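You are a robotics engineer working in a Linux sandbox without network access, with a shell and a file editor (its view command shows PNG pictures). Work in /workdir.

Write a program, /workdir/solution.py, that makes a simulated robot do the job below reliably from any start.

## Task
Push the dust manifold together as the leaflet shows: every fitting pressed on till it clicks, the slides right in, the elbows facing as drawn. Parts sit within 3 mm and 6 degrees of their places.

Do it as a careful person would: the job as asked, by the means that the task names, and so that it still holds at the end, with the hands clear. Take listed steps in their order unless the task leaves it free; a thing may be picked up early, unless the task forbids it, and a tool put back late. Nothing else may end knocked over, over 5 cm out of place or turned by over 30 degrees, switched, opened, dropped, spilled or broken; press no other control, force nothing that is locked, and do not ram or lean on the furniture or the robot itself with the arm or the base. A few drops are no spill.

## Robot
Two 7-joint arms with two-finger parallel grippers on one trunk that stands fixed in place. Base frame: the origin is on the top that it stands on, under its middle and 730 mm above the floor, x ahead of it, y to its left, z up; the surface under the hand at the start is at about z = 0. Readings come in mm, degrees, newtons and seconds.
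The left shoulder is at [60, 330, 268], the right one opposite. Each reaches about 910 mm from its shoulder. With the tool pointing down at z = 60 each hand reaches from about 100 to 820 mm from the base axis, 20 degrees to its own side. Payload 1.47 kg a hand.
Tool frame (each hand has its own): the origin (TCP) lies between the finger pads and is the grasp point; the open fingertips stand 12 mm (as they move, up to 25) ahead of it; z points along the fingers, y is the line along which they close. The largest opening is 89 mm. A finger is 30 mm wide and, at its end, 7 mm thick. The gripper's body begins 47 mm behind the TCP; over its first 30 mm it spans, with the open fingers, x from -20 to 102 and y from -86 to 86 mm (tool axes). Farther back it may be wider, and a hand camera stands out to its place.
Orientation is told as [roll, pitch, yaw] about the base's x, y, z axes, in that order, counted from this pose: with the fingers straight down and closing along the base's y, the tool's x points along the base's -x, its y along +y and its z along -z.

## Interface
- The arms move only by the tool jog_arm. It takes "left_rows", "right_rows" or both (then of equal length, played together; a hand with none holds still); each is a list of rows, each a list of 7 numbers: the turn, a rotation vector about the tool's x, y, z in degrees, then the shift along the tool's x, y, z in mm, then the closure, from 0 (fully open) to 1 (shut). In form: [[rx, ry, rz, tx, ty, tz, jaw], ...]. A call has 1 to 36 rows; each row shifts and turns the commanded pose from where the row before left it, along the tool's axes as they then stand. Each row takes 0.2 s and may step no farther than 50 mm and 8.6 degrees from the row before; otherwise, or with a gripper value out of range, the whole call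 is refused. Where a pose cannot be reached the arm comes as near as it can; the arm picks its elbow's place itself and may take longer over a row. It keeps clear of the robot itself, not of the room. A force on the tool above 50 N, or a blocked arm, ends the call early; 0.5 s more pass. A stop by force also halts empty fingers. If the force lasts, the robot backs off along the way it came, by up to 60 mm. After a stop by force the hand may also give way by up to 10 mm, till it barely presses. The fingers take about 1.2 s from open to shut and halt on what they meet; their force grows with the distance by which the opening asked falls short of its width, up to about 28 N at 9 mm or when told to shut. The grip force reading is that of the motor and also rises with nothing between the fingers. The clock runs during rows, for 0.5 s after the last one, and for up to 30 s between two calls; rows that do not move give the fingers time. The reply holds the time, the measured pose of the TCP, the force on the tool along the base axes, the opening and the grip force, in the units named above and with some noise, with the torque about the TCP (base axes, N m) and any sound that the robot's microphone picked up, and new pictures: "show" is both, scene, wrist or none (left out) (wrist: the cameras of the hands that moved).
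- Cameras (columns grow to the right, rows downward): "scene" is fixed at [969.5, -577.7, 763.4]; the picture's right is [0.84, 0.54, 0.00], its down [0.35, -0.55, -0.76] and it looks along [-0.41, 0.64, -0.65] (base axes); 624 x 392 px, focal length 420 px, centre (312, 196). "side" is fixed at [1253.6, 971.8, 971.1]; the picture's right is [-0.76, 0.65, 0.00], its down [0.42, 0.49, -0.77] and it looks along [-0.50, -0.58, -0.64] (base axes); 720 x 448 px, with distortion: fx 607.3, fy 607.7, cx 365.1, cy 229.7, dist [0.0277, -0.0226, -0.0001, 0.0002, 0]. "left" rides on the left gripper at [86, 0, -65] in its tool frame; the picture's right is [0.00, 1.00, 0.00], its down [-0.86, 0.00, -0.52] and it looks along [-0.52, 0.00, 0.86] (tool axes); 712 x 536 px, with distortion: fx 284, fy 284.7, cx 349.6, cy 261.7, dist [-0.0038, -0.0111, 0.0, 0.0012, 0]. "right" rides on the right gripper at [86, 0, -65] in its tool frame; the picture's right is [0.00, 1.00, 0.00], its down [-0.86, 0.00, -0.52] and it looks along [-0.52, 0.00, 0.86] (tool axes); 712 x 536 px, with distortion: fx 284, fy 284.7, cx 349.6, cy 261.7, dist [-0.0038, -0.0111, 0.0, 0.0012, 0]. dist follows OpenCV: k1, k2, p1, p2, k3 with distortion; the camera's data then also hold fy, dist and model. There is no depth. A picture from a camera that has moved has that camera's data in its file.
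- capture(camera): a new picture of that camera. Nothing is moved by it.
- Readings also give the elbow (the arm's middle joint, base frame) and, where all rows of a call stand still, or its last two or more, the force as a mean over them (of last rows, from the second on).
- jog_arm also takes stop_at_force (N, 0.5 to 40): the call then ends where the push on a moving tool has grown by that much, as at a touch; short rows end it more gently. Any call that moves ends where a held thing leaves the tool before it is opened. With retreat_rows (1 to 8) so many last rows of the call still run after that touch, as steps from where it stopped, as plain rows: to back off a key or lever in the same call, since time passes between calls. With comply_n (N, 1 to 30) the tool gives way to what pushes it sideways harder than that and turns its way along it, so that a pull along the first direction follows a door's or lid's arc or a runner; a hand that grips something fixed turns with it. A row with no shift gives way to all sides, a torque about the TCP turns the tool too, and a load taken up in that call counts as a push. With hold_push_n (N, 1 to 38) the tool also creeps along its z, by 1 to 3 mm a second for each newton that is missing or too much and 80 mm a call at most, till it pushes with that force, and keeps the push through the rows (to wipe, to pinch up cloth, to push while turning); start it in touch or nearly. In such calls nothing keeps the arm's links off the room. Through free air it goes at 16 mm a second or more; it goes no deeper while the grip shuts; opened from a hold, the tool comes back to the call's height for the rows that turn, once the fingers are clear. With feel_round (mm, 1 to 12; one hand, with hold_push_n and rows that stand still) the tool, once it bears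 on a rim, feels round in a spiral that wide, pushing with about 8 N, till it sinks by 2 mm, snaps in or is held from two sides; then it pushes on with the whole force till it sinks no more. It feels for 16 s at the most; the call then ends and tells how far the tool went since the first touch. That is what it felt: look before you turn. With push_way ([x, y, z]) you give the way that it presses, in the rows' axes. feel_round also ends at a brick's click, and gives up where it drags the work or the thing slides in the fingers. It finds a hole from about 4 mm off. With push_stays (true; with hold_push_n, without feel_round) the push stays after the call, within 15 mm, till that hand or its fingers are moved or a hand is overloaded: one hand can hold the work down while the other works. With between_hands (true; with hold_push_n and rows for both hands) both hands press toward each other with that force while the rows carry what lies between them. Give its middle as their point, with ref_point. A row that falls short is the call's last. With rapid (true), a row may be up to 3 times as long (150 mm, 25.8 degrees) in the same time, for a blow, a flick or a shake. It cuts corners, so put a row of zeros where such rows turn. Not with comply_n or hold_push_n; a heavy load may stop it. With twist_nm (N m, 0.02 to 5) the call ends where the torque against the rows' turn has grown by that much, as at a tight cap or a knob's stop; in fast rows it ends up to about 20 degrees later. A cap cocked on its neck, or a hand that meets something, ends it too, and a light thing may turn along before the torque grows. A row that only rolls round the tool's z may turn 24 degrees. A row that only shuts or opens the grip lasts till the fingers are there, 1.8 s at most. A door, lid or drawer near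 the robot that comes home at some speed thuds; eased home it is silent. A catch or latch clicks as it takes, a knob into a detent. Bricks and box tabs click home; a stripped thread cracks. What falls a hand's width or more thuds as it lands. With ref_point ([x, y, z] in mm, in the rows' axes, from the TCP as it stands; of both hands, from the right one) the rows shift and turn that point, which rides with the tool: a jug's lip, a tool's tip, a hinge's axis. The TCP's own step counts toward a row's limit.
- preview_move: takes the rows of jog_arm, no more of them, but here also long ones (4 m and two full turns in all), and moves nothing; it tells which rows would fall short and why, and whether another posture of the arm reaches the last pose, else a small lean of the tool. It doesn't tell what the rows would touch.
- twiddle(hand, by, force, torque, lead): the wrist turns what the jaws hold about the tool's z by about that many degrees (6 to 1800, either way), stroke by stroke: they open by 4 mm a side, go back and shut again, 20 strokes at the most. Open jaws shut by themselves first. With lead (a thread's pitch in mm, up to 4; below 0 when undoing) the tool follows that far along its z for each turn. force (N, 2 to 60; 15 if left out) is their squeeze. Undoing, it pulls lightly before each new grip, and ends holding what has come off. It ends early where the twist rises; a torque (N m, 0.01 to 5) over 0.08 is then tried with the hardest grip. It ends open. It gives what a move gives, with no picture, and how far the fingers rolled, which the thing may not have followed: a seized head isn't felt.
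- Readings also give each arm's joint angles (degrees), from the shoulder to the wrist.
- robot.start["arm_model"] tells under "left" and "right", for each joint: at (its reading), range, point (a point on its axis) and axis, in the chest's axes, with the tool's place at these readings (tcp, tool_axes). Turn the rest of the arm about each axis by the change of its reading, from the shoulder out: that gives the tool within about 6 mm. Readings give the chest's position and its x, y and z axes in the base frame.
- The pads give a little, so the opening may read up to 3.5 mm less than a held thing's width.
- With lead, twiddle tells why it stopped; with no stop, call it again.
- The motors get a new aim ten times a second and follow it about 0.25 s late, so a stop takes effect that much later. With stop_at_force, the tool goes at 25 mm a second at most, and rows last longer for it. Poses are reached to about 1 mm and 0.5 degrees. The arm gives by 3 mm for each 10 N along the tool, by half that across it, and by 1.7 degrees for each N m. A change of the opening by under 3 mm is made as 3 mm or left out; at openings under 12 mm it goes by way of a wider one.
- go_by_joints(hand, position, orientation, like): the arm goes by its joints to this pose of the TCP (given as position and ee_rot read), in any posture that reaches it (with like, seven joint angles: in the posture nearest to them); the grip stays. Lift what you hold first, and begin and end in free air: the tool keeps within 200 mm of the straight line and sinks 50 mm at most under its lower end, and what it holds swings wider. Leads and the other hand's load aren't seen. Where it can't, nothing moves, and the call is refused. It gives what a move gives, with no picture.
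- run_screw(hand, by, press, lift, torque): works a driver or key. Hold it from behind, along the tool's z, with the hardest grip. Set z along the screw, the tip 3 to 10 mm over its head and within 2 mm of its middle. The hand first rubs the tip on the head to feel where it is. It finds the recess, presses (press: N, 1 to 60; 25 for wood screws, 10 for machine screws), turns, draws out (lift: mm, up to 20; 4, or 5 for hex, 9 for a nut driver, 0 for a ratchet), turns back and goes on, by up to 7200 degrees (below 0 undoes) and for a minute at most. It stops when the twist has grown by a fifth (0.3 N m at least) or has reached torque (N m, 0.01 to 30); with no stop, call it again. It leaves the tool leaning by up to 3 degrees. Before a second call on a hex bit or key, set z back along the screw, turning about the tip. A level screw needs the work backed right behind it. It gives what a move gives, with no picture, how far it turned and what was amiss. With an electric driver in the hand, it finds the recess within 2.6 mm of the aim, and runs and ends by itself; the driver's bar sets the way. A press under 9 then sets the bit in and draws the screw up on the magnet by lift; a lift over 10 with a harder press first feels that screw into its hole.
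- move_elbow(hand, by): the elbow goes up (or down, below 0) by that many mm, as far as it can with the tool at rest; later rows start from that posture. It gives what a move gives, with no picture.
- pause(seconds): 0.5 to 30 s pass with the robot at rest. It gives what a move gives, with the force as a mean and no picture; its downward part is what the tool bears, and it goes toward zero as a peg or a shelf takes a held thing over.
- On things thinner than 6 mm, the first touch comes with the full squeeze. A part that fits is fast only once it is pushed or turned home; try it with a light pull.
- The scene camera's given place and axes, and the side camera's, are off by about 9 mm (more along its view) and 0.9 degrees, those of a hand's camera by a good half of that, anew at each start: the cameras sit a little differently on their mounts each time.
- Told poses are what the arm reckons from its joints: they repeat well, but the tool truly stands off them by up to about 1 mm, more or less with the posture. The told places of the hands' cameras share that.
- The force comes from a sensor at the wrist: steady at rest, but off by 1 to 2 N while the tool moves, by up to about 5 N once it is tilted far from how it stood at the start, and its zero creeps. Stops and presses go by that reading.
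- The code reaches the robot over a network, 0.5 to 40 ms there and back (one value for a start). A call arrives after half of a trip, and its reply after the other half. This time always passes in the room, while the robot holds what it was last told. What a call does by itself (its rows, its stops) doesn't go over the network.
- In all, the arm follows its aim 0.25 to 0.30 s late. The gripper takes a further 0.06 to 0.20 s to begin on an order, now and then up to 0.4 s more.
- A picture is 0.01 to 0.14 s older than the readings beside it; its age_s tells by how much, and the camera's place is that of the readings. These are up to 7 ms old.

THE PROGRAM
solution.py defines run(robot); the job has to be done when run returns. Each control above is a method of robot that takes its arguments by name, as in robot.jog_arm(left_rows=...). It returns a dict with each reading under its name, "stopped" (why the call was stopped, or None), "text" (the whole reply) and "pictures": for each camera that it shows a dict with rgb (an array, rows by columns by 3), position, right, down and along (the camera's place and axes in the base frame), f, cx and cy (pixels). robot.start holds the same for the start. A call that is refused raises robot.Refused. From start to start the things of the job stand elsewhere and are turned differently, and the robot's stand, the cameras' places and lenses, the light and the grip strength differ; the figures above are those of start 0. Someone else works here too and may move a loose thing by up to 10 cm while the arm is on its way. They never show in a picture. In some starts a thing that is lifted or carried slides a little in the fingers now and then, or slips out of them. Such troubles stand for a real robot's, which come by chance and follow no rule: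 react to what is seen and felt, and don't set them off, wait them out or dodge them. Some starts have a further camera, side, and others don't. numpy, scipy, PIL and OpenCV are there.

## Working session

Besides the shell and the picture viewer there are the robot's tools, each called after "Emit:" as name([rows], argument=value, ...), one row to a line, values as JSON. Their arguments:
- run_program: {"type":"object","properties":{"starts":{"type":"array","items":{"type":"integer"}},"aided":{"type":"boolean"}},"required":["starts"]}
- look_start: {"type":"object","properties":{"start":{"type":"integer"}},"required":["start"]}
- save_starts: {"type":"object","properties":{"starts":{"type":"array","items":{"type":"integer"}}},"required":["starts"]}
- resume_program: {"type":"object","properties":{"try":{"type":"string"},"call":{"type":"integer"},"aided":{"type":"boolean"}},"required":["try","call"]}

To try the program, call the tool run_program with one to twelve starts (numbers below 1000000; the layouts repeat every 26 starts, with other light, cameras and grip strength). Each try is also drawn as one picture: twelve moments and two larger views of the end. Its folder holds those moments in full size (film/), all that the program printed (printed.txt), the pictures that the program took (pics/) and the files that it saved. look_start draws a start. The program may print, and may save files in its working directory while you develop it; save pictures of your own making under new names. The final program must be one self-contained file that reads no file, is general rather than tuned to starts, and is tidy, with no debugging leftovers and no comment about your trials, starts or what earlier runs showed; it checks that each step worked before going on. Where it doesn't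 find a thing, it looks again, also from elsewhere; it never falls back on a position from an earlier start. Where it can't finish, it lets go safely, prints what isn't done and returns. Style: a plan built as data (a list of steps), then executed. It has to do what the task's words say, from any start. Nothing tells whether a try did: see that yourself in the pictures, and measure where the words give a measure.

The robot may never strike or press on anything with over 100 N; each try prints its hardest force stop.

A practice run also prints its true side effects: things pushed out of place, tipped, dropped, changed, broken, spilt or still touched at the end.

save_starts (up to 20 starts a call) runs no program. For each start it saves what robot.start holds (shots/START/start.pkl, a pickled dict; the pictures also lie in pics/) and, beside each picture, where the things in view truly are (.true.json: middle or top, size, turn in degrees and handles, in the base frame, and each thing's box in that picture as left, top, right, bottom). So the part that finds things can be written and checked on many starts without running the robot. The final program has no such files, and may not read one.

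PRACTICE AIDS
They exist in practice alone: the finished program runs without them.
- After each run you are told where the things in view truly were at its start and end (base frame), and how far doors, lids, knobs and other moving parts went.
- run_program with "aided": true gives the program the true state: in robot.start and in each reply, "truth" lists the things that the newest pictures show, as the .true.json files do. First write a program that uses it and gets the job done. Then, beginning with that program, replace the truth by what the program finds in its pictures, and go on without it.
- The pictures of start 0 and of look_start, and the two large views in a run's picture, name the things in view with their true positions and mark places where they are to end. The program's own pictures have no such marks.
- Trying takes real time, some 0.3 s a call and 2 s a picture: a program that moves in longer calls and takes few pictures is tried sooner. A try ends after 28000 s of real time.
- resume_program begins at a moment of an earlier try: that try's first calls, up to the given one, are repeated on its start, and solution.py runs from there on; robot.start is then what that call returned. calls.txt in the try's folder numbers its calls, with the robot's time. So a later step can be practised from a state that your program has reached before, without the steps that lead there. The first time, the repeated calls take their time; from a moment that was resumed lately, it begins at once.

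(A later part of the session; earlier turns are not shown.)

Emit:
run_program(starts=[104,119], aided=true)

```text
start 104: the program ran to its end; ended at 720 s after 447 calls; force stops 0; side effects: none; picture: runs/015_start104/film.png
truly, at the start (base frame, mm): dust manifold chamber middle [445.0, 135.0, 39.0], turned 87.0 degrees; red gate slide middle [613.0, -107.0, 20.0], turned 85.0 degrees; yellow gate slide middle [624.0, -267.0, 20.0], turned -118.0 degrees; blue gate slide middle [602.0, -178.0, 20.0], turned 81.0 degrees; red blast gate middle [451.0, -187.0, 31.0], turned -87.0 degrees; large riser pipe middle [501.0, 429.0, 31.0], turned 78.0 degrees; large pipe elbow middle [531.0, 501.0, 41.0], turned 88.0 degrees; yellow blast gate middle [387.0, -314.0, 27.0], turned -142.0 degrees; medium riser pipe middle [405.0, 423.0, 27.0], turned -123.0 degrees; medium pipe elbow middle [634.0, 259.0, 17.0], turned -49.0 degrees; blue blast gate middle [505.0, -288.0, 31.0], turned 129.0 degrees; small riser pipe middle [401.0, 568.0, 23.0], turned -6.0 degrees; small pipe elbow middle [644.0, 550.0, 23.0], turned -103.0 degrees; green blanking cap middle [372.0, -219.0, 19.0], turned 112.0 degrees; vacuum hose adaptor middle [511.0, -93.0, 31.0], turned 148.0 degrees; pipe fitting board middle [529.0, 447.0, 11.0], turned 88.0 degrees
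truly, at the end (base frame, mm): dust manifold chamber middle [445.0, 135.0, 39.0], turned 87.0 degrees; red gate slide middle [613.0, -107.0, 20.0], turned 85.0 degrees; yellow gate slide middle [624.0, -267.0, 20.0], turned -118.0 degrees; blue gate slide middle [506.0, 238.0, 93.0], turned 87.0 degrees; red blast gate middle [451.0, -187.0, 31.0], turned -87.0 degrees; large riser pipe middle [501.0, 429.0, 31.0], turned 78.0 degrees; large pipe elbow middle [531.0, 501.0, 41.0], turned 88.0 degrees; yellow blast gate middle [387.0, -314.0, 27.0], turned -142.0 degrees; medium riser pipe middle [405.0, 423.0, 27.0], turned -123.0 degrees; medium pipe elbow middle [634.0, 259.0, 17.0], turned -49.0 degrees; blue blast gate middle [492.0, 238.0, 85.0], turned 88.0 degrees; small riser pipe middle [492.0, 238.0, 119.0], turned -66.0 degrees; small pipe elbow middle [492.0, 244.0, 157.0], turned 89.0 degrees; green blanking cap middle [390.0, 88.0, 73.0], turned 54.0 degrees; vacuum hose adaptor middle [396.0, 198.0, 97.0], turned -63.0 degrees; new featherboard middle [266.0, -555.0, 7.0], turned 176.0 degrees

start 119: the program ran to its end; ended at 520 s after 286 calls; force stops 0; side effects: none; picture: runs/015_start119/film.png
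truly, at the start (base frame, mm): dust manifold chamber middle [460.0, 130.0, 39.0], turned 90.0 degrees; red gate slide middle [619.0, -84.0, 20.0], turned 114.0 degrees; yellow gate slide middle [673.0, -271.0, 17.0], turned -82.0 degrees; blue gate slide middle [575.0, -164.0, 20.0], turned 8.0 degrees; red blast gate middle [477.0, -152.0, 31.0], turned 91.0 degrees; large riser pipe middle [623.0, 454.0, 31.0], turned 125.0 degrees; large pipe elbow middle [458.0, 501.0, 29.0], turned 88.0 degrees; yellow blast gate middle [498.0, -77.0, 31.0], turned 90.0 degrees; medium riser pipe middle [361.0, 347.0, 26.0], turned 171.0 degrees; medium pipe elbow middle [505.0, 349.0, 26.0], turned -73.0 degrees; blue blast gate middle [439.0, -337.0, 21.0], turned -171.0 degrees; small riser pipe middle [470.0, 312.0, 19.0], turned -156.0 degrees; small pipe elbow middle [575.0, 559.0, 23.0], turned 27.0 degrees; green blanking cap middle [398.0, -101.0, 19.0], turned 90.0 degrees; vacuum hose adaptor middle [368.0, -172.0, 31.0], turned 131.0 degrees; manifold leaflet middle [218.0, 97.0, 133.0], turned 89.0 degrees
truly, at the end (base frame, mm): dust manifold chamber middle [460.0, 130.0, 39.0], turned 90.0 degrees; red gate slide middle [619.0, -84.0, 20.0], turned 114.0 degrees; yellow gate slide middle [673.0, -271.0, 17.0], turned -82.0 degrees; blue gate slide middle [515.0, 235.0, 93.0], turned 90.0 degrees; red blast gate middle [477.0, -152.0, 31.0], turned 91.0 degrees; large riser pipe middle [623.0, 454.0, 31.0], turned 125.0 degrees; large pipe elbow middle [458.0, 501.0, 29.0], turned 88.0 degrees; yellow blast gate middle [498.0, -77.0, 31.0], turned 90.0 degrees; medium riser pipe middle [361.0, 347.0, 26.0], turned 171.0 degrees; medium pipe elbow middle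 [505.0, 349.0, 26.0], turned -73.0 degrees; blue blast gate middle [501.0, 235.0, 85.0], turned 90.0 degrees; small riser pipe middle [470.0, 312.0, 19.0], turned -156.0 degrees; small pipe elbow middle [575.0, 559.0, 23.0], turned 27.0 degrees; green blanking cap middle [408.0, 80.0, 73.0], turned 82.0 degrees; vacuum hose adaptor middle [408.0, 191.0, 97.0], turned 79.0 degrees; new featherboard middle [266.0, -555.0, 7.0], turned 176.0 degrees
```

```bash
cd /workdir; for s in 104 119; do grep -n "HALT\|> fit\|Not done\|Error\|inspect [0-9]\|snap\|^real\|next_move [0-9N ]" runs/015_start$s/log.txt | tr -s ' ' | sed 's/stopped in row.*heard/heard/' | cut -c1-135; done
```

```text
64: > fit adaptor
72: < next_move 4.5 r36/25 r36/75 
131: . #88 176s jog r [407.0, 174.7, 116.8] F [-2.5, -4.6, -3.8] w 35.2 hold=10 feel=3 STOP heard: snap stopped in row 5 (right hand): 
141: < inspect 0.52 0.49 0.50 0.4 mm 0.1 deg err [ 0.4 0.3 -0.7] tilt 0.1/0 yaw 86.8/-64.0 
143: > fit cap
154: < next_move 2.3 l42/13 l42/15 
191: . #125 237s jog l [394.1, 84.2, 95.6] F [-1.7, -1.1, 9.6] w 42.4 heard: snap
201: < inspect 0.49 0.56 0.4 mm 0.2 deg err [ 0.8 0.5 -0.2] tilt 0.2/0 yaw 87.1/54.0 
203: > fit blue gate
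217: < next_move 1.1 r41/15 r41/15 
269: . #174 310s jog r [492.0, 233.3, 96.7] F [-1.0, -2.3, 16.8] w 40.8 heard: snap
279: < inspect 0.42 0.47 0.47 0.1 mm 0.1 deg err [ 0.5 -0.6 -0.6] tilt 0.1/0 yaw 87.3/88.0 
281: > fit blue slide
290: < next_move 4.4 r14/30 r14/30 
413: !! HALT slide_in the blue slide does not go into its slot 0.33 0.45 0.45 0.32 0.41 0.33 0.44 0.44
443: < next_move 3.0 l14/0 l14/0 
496: < inspect 0.50 0.52 0.52 0.4 mm 0.3 deg err [ 0.2 -1. 0.2] tilt 0.0/1 yaw 87.0/87.0 
498: > fit small riser
508: < next_move 3.9 l25/22 l25/75 
555: < inspect 0.46 0.64 0.8 mm 0.2 deg err [ 0.1 0.3 -1.6] tilt 0.2/0 yaw 87.1/-66.0 
570: . #366 592s jog l [493.2, 238.7, 171.7] F [-2.4, 0.2, 16.1] w 13.6 heard: snap
580: < inspect 0.52 0.62 0.3 mm 0.0 deg err [ 0.3 -0.2 -0. ] tilt 0.0/0 yaw 87.1/-66.0 
582: > fit small elbow
590: < next_move 4.4 l32/3 l32/71 r28/24 r28/21 cpu 4
665: < inspect 0.36 0.40 0.51 2.4 mm 1.5 deg err [ 0.5 -0.2 0.7] tilt 1.2/0 yaw 88.3/88.0 
683: . #438 706s jog l [493.5, 235.1, 200.1] F [-3.2, -0.6, 19.2] w 0.0 heard: snap
693: < inspect 0.51 0.58 0.3 mm 0.3 deg err [ 0.4 -0.3 -0.5] tilt 0.2/0 yaw 87.4/89.0 
698:real 619 cpu 118 calls 445 pics 107
64: > fit adaptor
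74: < next_move 5.6 l36/10 l36/90 
142: . #99 181s jog l [407.6, 215.2, 118.0] F [0.1, 0.3, 19.2] w 34.0 heard: snap
152: < inspect 0.51 0.43 0.51 1.2 mm 2.5 deg err [ 0.3 -0.5 -0.7] tilt 2.5/2 yaw 84.0/79.0 
154: > fit cap
163: < next_move 2.0 r42/13 r42/15 
199: . #133 240s jog r [412.6, 82.7, 95.0] F [-2.8, -2.9, 11.3] w 42.4 heard: snap
209: < inspect 0.51 0.55 0.5 mm 0.2 deg err [ 0.1 -0.6 -0.4] tilt 0.2/0 yaw 90.1/82.0 
211: > fit blue gate
222: < next_move 4.4 l41/14 l41/58 r41/76 r41/15 
287: . #189 325s jog r [501.2, 230.7, 102.6] F [-0.8, -0.2, 14.8] w 40.7 heard: snap
297: < inspect 0.45 0.55 0.55 0.2 mm 0.1 deg err [ 0.1 -0.1 -0.7] tilt 0.1/0 yaw 90.4/90.0 
299: > fit blue slide
308: < next_move 2.8 r14/30 r14/30 
353: < inspect 0.49 0.19 0.49 4.0 mm 2.0 deg err [ 0.8 -1.2 0.4] tilt 1.9/2 yaw 90.7/91.0 
377: < inspect 0.54 0.54 0.57 0.4 mm 0.3 deg err [-0.8 0.8 -0.1] tilt 0.3/1 yaw 90.2/90.0 
378: > fit small riser
386: < next_move NONE 
395: < next_move NONE 
404: < next_move NONE 
413: < next_move NONE 
422: < next_move NONE 
424: !! HALT fit the hands find no way to take the small riser to its seat 0.54 0.60 0.55 0.59 0.54 0.60 0.55 0.59
425: > fit small riser
433: < next_move NONE 
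442: < next_move NONE 
451: < next_move NONE 
460: < next_move NONE 
469: < next_move NONE 
471: !! HALT fit the hands find no way to take the small riser to its seat 0.52 0.59 0.54 0.59 0.55 0.59 0.50 0.56
472: > fit small elbow
473: !! HALT fit the small riser is not on 
474: > fit small elbow
475: !! HALT fit the small riser is not on 
478:Not done: fit small riser: the hands find no way to take the small riser to its seat
479:Not done: fit small elbow: the small riser is not on
480:real 469 cpu 116 calls 286 pics 84
```

```bash
cd /workdir && ls && wc -l src/*.py && cat build.sh
```

```text
Ml.pkl
Mr.pkl
all.txt
base.py
build.sh
dev.py
dev_head.py
devfit.py
e1.py
e2.py
e3.py
e4.py
e5.py
e6.py
e7.py
ed.py
lg.py
m1.py
m2.py
m3.py
m4.py
m5.py
o0
o1
only2.py
pics
runs
shots
show.py
solution.py
src
start0
t1.py
t10.py
t11.py
t12.py
t13.py
t14.py
t2.py
t3.py
t4.py
t5.py
t6.py
t7.py
t8.py
t9.py
tools.py
v
world
   105 src/a_geometry.py
   196 src/b_shapes.py
   171 src/c_things.py
   168 src/d_body.py
   277 src/e_arm.py
   238 src/f_vision.py
   104 src/g_find.py
   295 src/h_bench.py
   279 src/i_plan.py
   357 src/j_job.py
  2190 total
#!/bin/sh
cd /workdir
if [ "$1" = final ]; then cat src/*.py > solution.py; else cat src/*.py dev_head.py $@ > solution.py; fi
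python -c "import ast;ast.parse(open('solution.py').read())" && wc -l solution.py
```

```bash
cd /workdir && cat src/j_job.py
```

```text
# ---------------------------------------------------------------- handling a part

def difference(part, a, b):
    """By how many mm and degrees two poses of a part differ."""
    change = inverse(a) @ b
    angle = angle_between(change[:3, 2], Z) if part.is_round else np.linalg.norm(rotvec_of(change[:3, :3]))
    return np.linalg.norm(carry(change, part.shape.middle) - part.shape.middle), angle


def spun_like(part, seat):
    """The seat, which for a round part is turned about its axis as the part is."""
    return pose(seat[:3, 3], swing(part.pose[:3, 2], seat[:3, 2]) @ part.pose[:3, :3]) if part.is_round else seat


class Fitter:
    """Takes one part to its seat. While a hand holds it, its grasp is its pose in that tool's frame."""

    def __init__(self, bench, part):
        self.bench, self.rig, self.part = bench, bench.rig, part
        self.planner = Planner(bench, part)
        self.grips, self.holder, self.grasp, self.width = self.planner.grips, None, None, None

    @property
    def held(self):
        return replace(self.part, pose=self.holder.tool @ self.grasp, stiffness=KNOWN, in_shadow=True)

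    def pictures(self, *arms):
        return self.bench.balanced([arm.look() for arm in arms])

    def refit(self, part, views, others):
        """A fit that keeps near the part's pose, unless one farther off is clearly better borne out."""
        near = best_fits(part, [part.pose], views, others, CLOSING_IN)[0]
        far = near if near[0] > .55 else self.bench.fit_near(part, views, others)
        return far if far[0] > max(near[0] + .12 / len(views), FAIRLY_SURE) else near

    def sighting(self, arm, expected):
        """The part's pose as the hand that is about to take it sees it."""
        views, others = self.pictures(arm), self.bench.things(but=self.part)
        if views[0].sees(carry(expected, self.part.shape.hull), others).mean() < .35:
            return expected
        sureness, fit = self.refit(replace(self.part, pose=expected, stiffness=KNOWN, in_shadow=True), views, others)
        shift, angle = difference(self.part, expected, fit.pose)
        if sureness < DOUBTFUL or shift > 5 or angle > 8:
            raise Halt(f"the {self.part.name} is not where it was")
        return fit.pose

    def take(self, hold):
        """Closes a hand on the part, coming up to it gently."""
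        arm, width = hold.arm, self.grips.widths[hold.grip]
        arm.open_to(width + PLAY)
        arm.go(backed(hold.tool, STAND_OFF), hold.empty_posture)
        seen = self.sighting(arm, hold.at)
        tool = seen @ self.grips.tools[hold.grip]
        arm.follow([backed(tool, back) for back in (45, 25, 10, 0)], 6)
        if np.linalg.norm(arm.tool[:3, 3] - tool[:3, 3]) < 3.5:
            arm.open_to(0)
        if not -4.5 < arm.opening - width < 4:
            self.grips.shun(hold.grip)
            self.withdraw(arm, width)
            raise Halt(f"the {self.part.name} could not be gripped")
        self.holder, self.grasp, self.width = arm, inverse(arm.tool) @ seen, width

    def withdraw(self, arm, width, tool=None):
        """Opens a hand and backs it off, from where it is or from a pose close by."""
        arm.load = NO_BALLS
        arm.open_to(width + PLAY)
        if tool is not None:
            arm.retreat(tool)
        arm.retreat(backed(arm.aim, STAND_OFF))

    def release(self, tool=None):
        arm, self.part.pose, self.holder = self.holder, self.held.pose, None
        self.withdraw(arm, self.width, tool)

    def notice_loss(self):
        """Where the fingers have shut on nothing, the part is looked for under them from now on."""
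        if self.holder and self.holder.opening < min(self.width - 8, 10):
            under = self.held.middle * (X + Y)
            self.part.pose = resting(self.part.shape, self.held.pose[None, :3, :3], (under + self.bench.floor_at(under) * Z)[None])[0]
            self.holder.load, self.holder = NO_BALLS, None
            return True
        return False

    def check_grasp(self, *helpers):
        """Sees how the part sits in the fingers now; with a helper's camera also where its seat is, which is given back."""
        if self.notice_loss():
            raise Halt(f"the {self.part.name} slipped out of the fingers")
        arm, views = self.holder, self.pictures(self.holder, *filter(None, helpers))
        seat = self.bench.seat_of(self.part, self.bench.manifold_in(views, self.held)) if helpers else None
        self.grasp = inverse(arm.tool) @ self.refit(self.held, views, self.bench.things(but=self.part))[1].pose
        arm.load = balls_at(14 * np.unique(np.round(carry(self.grasp, self.part.shape.cloud) / 14), axis=0), 11)
        return spun_like(self.held, seat) if helpers else None

    def pick_up(self, hold):
        hold.arm.other.park()
        self.rig.obstacles = self.bench.obstacles()
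        self.take(hold)
        self.part.pose, self.rig.obstacles = None, self.bench.obstacles(but=self.part)
        hold.arm.move(shifted(hold.arm.aim, LIFT * Z), step=7)
        self.check_grasp()

    def carry_to(self, at, near):
        """Takes the part through free air to a pose, with the arm near a given posture."""
        arm, tool = self.holder, at @ inverse(self.grasp)
        (posture,), (reached,) = arm.linkage.solve(tool[None], near[None])
        arm.go(tool, posture if reached else None)

    def hand_over(self, given, taken):
        self.carry_to(given.at, given.full_posture)
        self.check_grasp()
        giver, width = self.holder, self.width
        shift, angle = difference(self.part, self.grasp, inverse(self.grips.tools[given.grip]))
        if shift > 8 or angle > 15:
            raise Halt(f"the {self.part.name} has slid in the fingers")
        self.take(replace(taken, at=self.held.pose @ inverse(given.at) @ taken.at))
        self.withdraw(giver, width)
        self.check_grasp()
        giver.park()

    def as_held(self, find_holds):
        """The best hold of the arm that has the part, with the grip as it truly is; None if there is none."""
        holds = find_holds([self.grips.add(inverse(self.grasp), self.width)])
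        return next((hold for hold in holds if hold.arm is self.holder), None)

    def set_down(self, hold):
        self.carry_to(shifted(hold.at, LIFT * Z), hold.full_posture)
        self.check_grasp()
        self.holder.move(shifted(hold.at, 8 * Z) @ inverse(self.grasp), step=3, stop_at_force=5)
        self.holder.feel_along(-12 * Z, 3, step=1)
        self.release()

    def call_helper(self, seat):
        """Brings the other hand to where its camera sees the held part from another side; None if it gets nowhere."""
        arm, part, tool = self.holder, self.held, seat @ inverse(self.grasp)
        arm.claim = np.vstack([carry_balls(backed(tool, back), rough_gripper_balls(self.width + PLAY)) for back in (0, STAND_OFF)])
        rays = Shape.SIGHTS[abs(Shape.SIGHTS[:, 2] + .5) < .35]
        points, body = carry(part.pose, evenly(part.shape.creases, 40)), arm.outline()
        merits = np.sin(np.radians(angle_between(rays, part.middle - carry(arm.tool, HAND_CAMERA[:3, 3]))))
        merits *= 1.5 + rays[:, :2] @ unit((part.middle - arm.other.linkage.shoulder)[:2]) / 2
        for i, eye in enumerate(part.middle - 210 * rays):
            hidden = cut_by_balls(points, eye, body)
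            for thing in (self.bench.chamber, self.bench.leaflet):
                hidden |= thing.shape.hides(carry(inverse(thing.pose), points), carry(inverse(thing.pose), eye))
            merits[i] *= 1 - hidden.mean()
        rays = rays[np.argsort(-merits)]
        there = arm.other.aim_at(part.middle, rays[:12], 210) or arm.other.aim_at(part.middle, rays[:24], 300)
        arm.claim = NO_BALLS
        return arm.other if there else None

    def line_up(self, helper, offset):
        """Brings the part close to its seat shifted by an offset in the chamber's axes; gives the seat."""
        for _ in range(3):
            seat = self.check_grasp(helper)
            goal = shifted(seat, self.bench.chamber.pose[:3, :3] @ offset)
            shift, angle = difference(self.part, self.held.pose, goal)
            if np.linalg.norm((goal - self.held.pose)[:2, 3]) > 20 or angle > 15:
                raise Halt(f"the {self.part.name} or its seat has moved")
            self.holder.follow([goal @ inverse(self.grasp)], 5)
            if shift < 3.5 and angle < 3:
                break
        return seat

    def press_on(self, helper):
        """Sets the held part on its stub and pushes it down until it clicks or starts to slide in the fingers."""
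        arm = self.holder
        for feeling in (False, False, True, True):
            seat = self.line_up(helper, (STUB + 12) * Z)
            start, zero, tool = arm.aim, arm.force, seat @ inverse(self.grasp)
            if not arm.follow([shifted(tool, (STUB + above) * Z) for above in (8, 5, 2.5)], 4, step=1.5):
                arm.feel_along(-(STUB + 2) * Z, 4, step=1)
            if feeling and arm.tool[2, 3] - tool[2, 3] > STUB / 2:
                arm.press(-Z, 10, feel_round=3)
            miss = (arm.tool - tool)[:3, 3]
            if miss[2] < STUB / 2 and np.linalg.norm(miss[:2]) < 4:
                centred = np.linalg.norm(inverse(self.grasp)[:2, 3]) < self.part.shape.high[1] + 4
                arm.bear_down(zero, 30 if centred else 5, miss[2] + 2.5, lambda: self.rig.clicks)
                if self.rig.clicks or difference(self.part, self.check_grasp(helper), self.held.pose)[0] < 5:
                    return tool
            arm.retreat(shifted(arm.aim, (start - arm.aim)[2, 3] * Z))
        raise Halt(f"the {self.part.name} does not go on to its stub")

    def slide_in(self, helper):
        """Feeds the held slide into its slot and pushes it to its stop, too lightly to move the chamber."""
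        arm, travel = self.holder, 2 * self.part.radius + 20
        for error in (0 * Z, 0 * Z, Z, -Z, 1.5 * X, -1.5 * X, 2 * Z, -2 * Z):
            seat = self.line_up(helper, error - travel * Y)
            inward, tool = seat[:3, 1], shifted(seat, seat[:3, :3] @ error) @ inverse(self.grasp)
            outs = [travel - 3, travel - 6, travel - 12, *np.linspace(travel - 20, 3, 4)]
            if not arm.follow([shifted(tool, -out * inward) for out in outs], 3, step=1.2):
                arm.feel_along(5 * inward, 3, step=.6)
            short = (tool - arm.tool)[:3, 3] @ inward
            arm.move(arm.tool)
            if short < 7:
                return None
            arm.retreat(shifted(arm.aim, (short - travel) * inward))
        raise Halt(f"the {self.part.name} does not go into its slot")

    def seat(self, planned):
        """Puts the held part on its seat and lets it go there; gives pictures of how it sits."""
        arm, hold, sliding = self.holder, self.as_held(self.planner.on_seat), self.part.kind == "slide"
        if hold is None and difference(self.part, self.grasp, inverse(self.grips.tools[planned.grip]))[0] > 3:
            raise Halt(f"the {self.part.name} has slid in the fingers")
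        hold = hold or planned
        self.carry_to(shifted(hold.at, hold.route[-1]), hold.full_posture)
        start = shifted(hold.at, hold.route[1] if sliding else (STUB + 12) * Z)
        above = arm.aim
        try:
            arm.move(start @ inverse(self.grasp), step=4, stop_at_force=5)
            helper, self.rig.clicks = self.call_helper(hold.at), 0
            tool = self.slide_in(helper) if sliding else self.press_on(helper)
        except Halt:
            arm.retreat(shifted(arm.aim, (above - arm.aim)[2, 3] * Z))
            raise
        self.release(None if tool is None else shifted(arm.aim, max((tool - arm.tool)[2, 3], 0) * Z))
        return self.pictures(arm, *filter(None, [helper]))

    def press_home(self):
        """Bears on the part from above with the fingertips; a slide is squeezed against the back of its gate."""
        self.rig.obstacles = self.bench.obstacles(but=self.part)
        holds = self.planner.presses()
        if not holds:
            raise Halt(f"no hand can bear on the {self.part.name}")
        hold, arm, self.rig.obstacles = holds[0], holds[0].arm, self.bench.obstacles()
        arm.other.park()
        arm.open_to(self.part.crown.width)
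        arm.go(backed(hold.tool, STAND_OFF), hold.empty_posture)
        tool = self.bench.manifold_in(self.pictures(arm), self.part).pose @ inverse(self.bench.chamber.pose)
        tool, start, zero = shifted(tool @ hold.tool, (self.part.pose - hold.at)[:3, 3] * (X + Y) / 2), arm.aim, arm.force
        arm.follow([backed(tool, back) for back in (40, 20, 8)], 5)
        if arm.tool[2, 3] - tool[2, 3] < 10:
            arm.feel_along(-8 * Z, 4, step=1)
            if self.part.kind == "slide":
                arm.open_to(2 * self.part.radius + 32)
                arm.open_to(self.part.crown.width)
            else:
                arm.bear_down(zero, 38, arm.tool[2, 3] - tool[2, 3] + 5, lambda: self.rig.clicks)
        arm.retreat(start)
        ahead = azimuth_of(self.part.middle - arm.linkage.shoulder)
        return self.bench.look_closely(self.part.middle, [ahead - 55, ahead + 55])

    def inspect(self, views):
        """By how many mm and degrees the part is off its seat; its pose is corrected."""
        manifold = self.bench.manifold_in(views, self.part)
        seat = self.bench.seat_of(self.part, manifold)
        sureness, fit = self.refit(replace(self.part, pose=seat, stiffness=KNOWN, in_shadow=True), views, [manifold])
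        self.part.pose = self.bench.chamber.pose @ inverse(manifold.pose) @ fit.pose
        return difference(self.part, seat, fit.pose) if sureness > DOUBTFUL or self.rig.clicks else (np.inf, np.inf)

    def finish(self, views):
        """Checks the part on its seat and presses it home where it isn't yet; tells whether it is."""
        for pressed in range(3):
            shift, angle = self.inspect(views)
            if shift < 1.3 and angle < 4 if self.part.kind == "slide" else self.rig.clicks:
                return True
            if pressed == 2 or shift > 8 or angle > 7:
                return False
            views = self.press_home()

    def let_go(self):
        """Stands a part that is still in a hand on a free spot."""
        if self.notice_loss() or self.holder is None:
            return
        self.rig.obstacles = self.bench.obstacles(but=self.part)
        self.holder.other.park()
        for poses in self.planner.stands([self.holder.linkage.shoulder]):
            hold = self.as_held(lambda grips: self.planner.on_bench(poses, grips))
            with suppress(Halt):
                if hold:
                    return self.set_down(hold)
            if self.notice_loss() or self.holder is None:
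                return

    def attempt(self):
        """One move of the part; tells whether it is home after it."""
        self.bench.locate(self.part)
        move = self.planner.next_move()
        if move is None:
            raise Halt(f"the hands find no way to take the {self.part.name} to its seat")
        self.pick_up(move.holds[0])
        if len(move.holds) > 2:
            self.hand_over(*move.holds[1:3])
        if not move.seats:
            self.set_down(move.holds[-1])
        return move.seats and self.finish(self.seat(move.holds[-1]))

    def fit(self):
        trouble = Halt(f"the {self.part.name} does not go home")
        for _ in range(5):
            try:
                if self.attempt():
                    return self.bench.fix(self.part)
            except Halt as halt:
                trouble = halt
                self.let_go()
                if self.holder:
                    raise SystemExit("stuck")
        raise trouble


# ---------------------------------------------------------------- the plan

@dataclass
class Step:
    """What to do, with which part, and in which of the leaflet's pictures."""
    picture: int
    action: str
    part: str = ""


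def make_plan():
    colours = "blue", "yellow", "red"
    return [Step(1, "survey"), Step(2, "fit", "adaptor"), Step(2, "fit", "cap"),
            *(Step(3, "fit", f"{colour} gate") for colour in colours),
            *(Step(4, "fit", f"{colour} slide") for colour in colours),
            *(Step(5, "fit", f"{SIZES[colour]} riser") for colour in colours),
            *(Step(6, "fit", f"{SIZES[colour]} elbow") for colour in colours),
            Step(7, "stand_clear")]


class Job:
    def __init__(self, robot):
        self.rig = Rig(robot)
        self.bench = Bench(self.rig)

    def survey(self, _):
        self.bench.take_stock(self.bench.first_look() + self.bench.tour())

    def fit(self, step):
        part = self.bench.parts[step.part]
        if part.mate and not self.bench.parts[part.mate].fitted:
            raise Halt(f"the {part.mate} is not on")
        Fitter(self.bench, part).fit()

    def stand_clear(self, _):
        self.rig.obstacles = self.bench.obstacles()
        for arm in self.rig.arms:
            arm.park()

    def trouble_with(self, step):
        try:
            getattr(self, step.action)(step)
        except Halt as halt:
            return str(halt)
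        return None


def run(robot):
    job, undone = Job(robot), []
    for _, steps in groupby(make_plan(), lambda step: step.picture):
        put_off = [step for step in steps if job.trouble_with(step)]
        undone += [(step, trouble) for step in put_off if (trouble := job.trouble_with(step))]
    for step, trouble in undone:
        print(f"Not done: {step.action} {step.part}: {trouble}")
    if not undone:
        print("The manifold is complete.")
```

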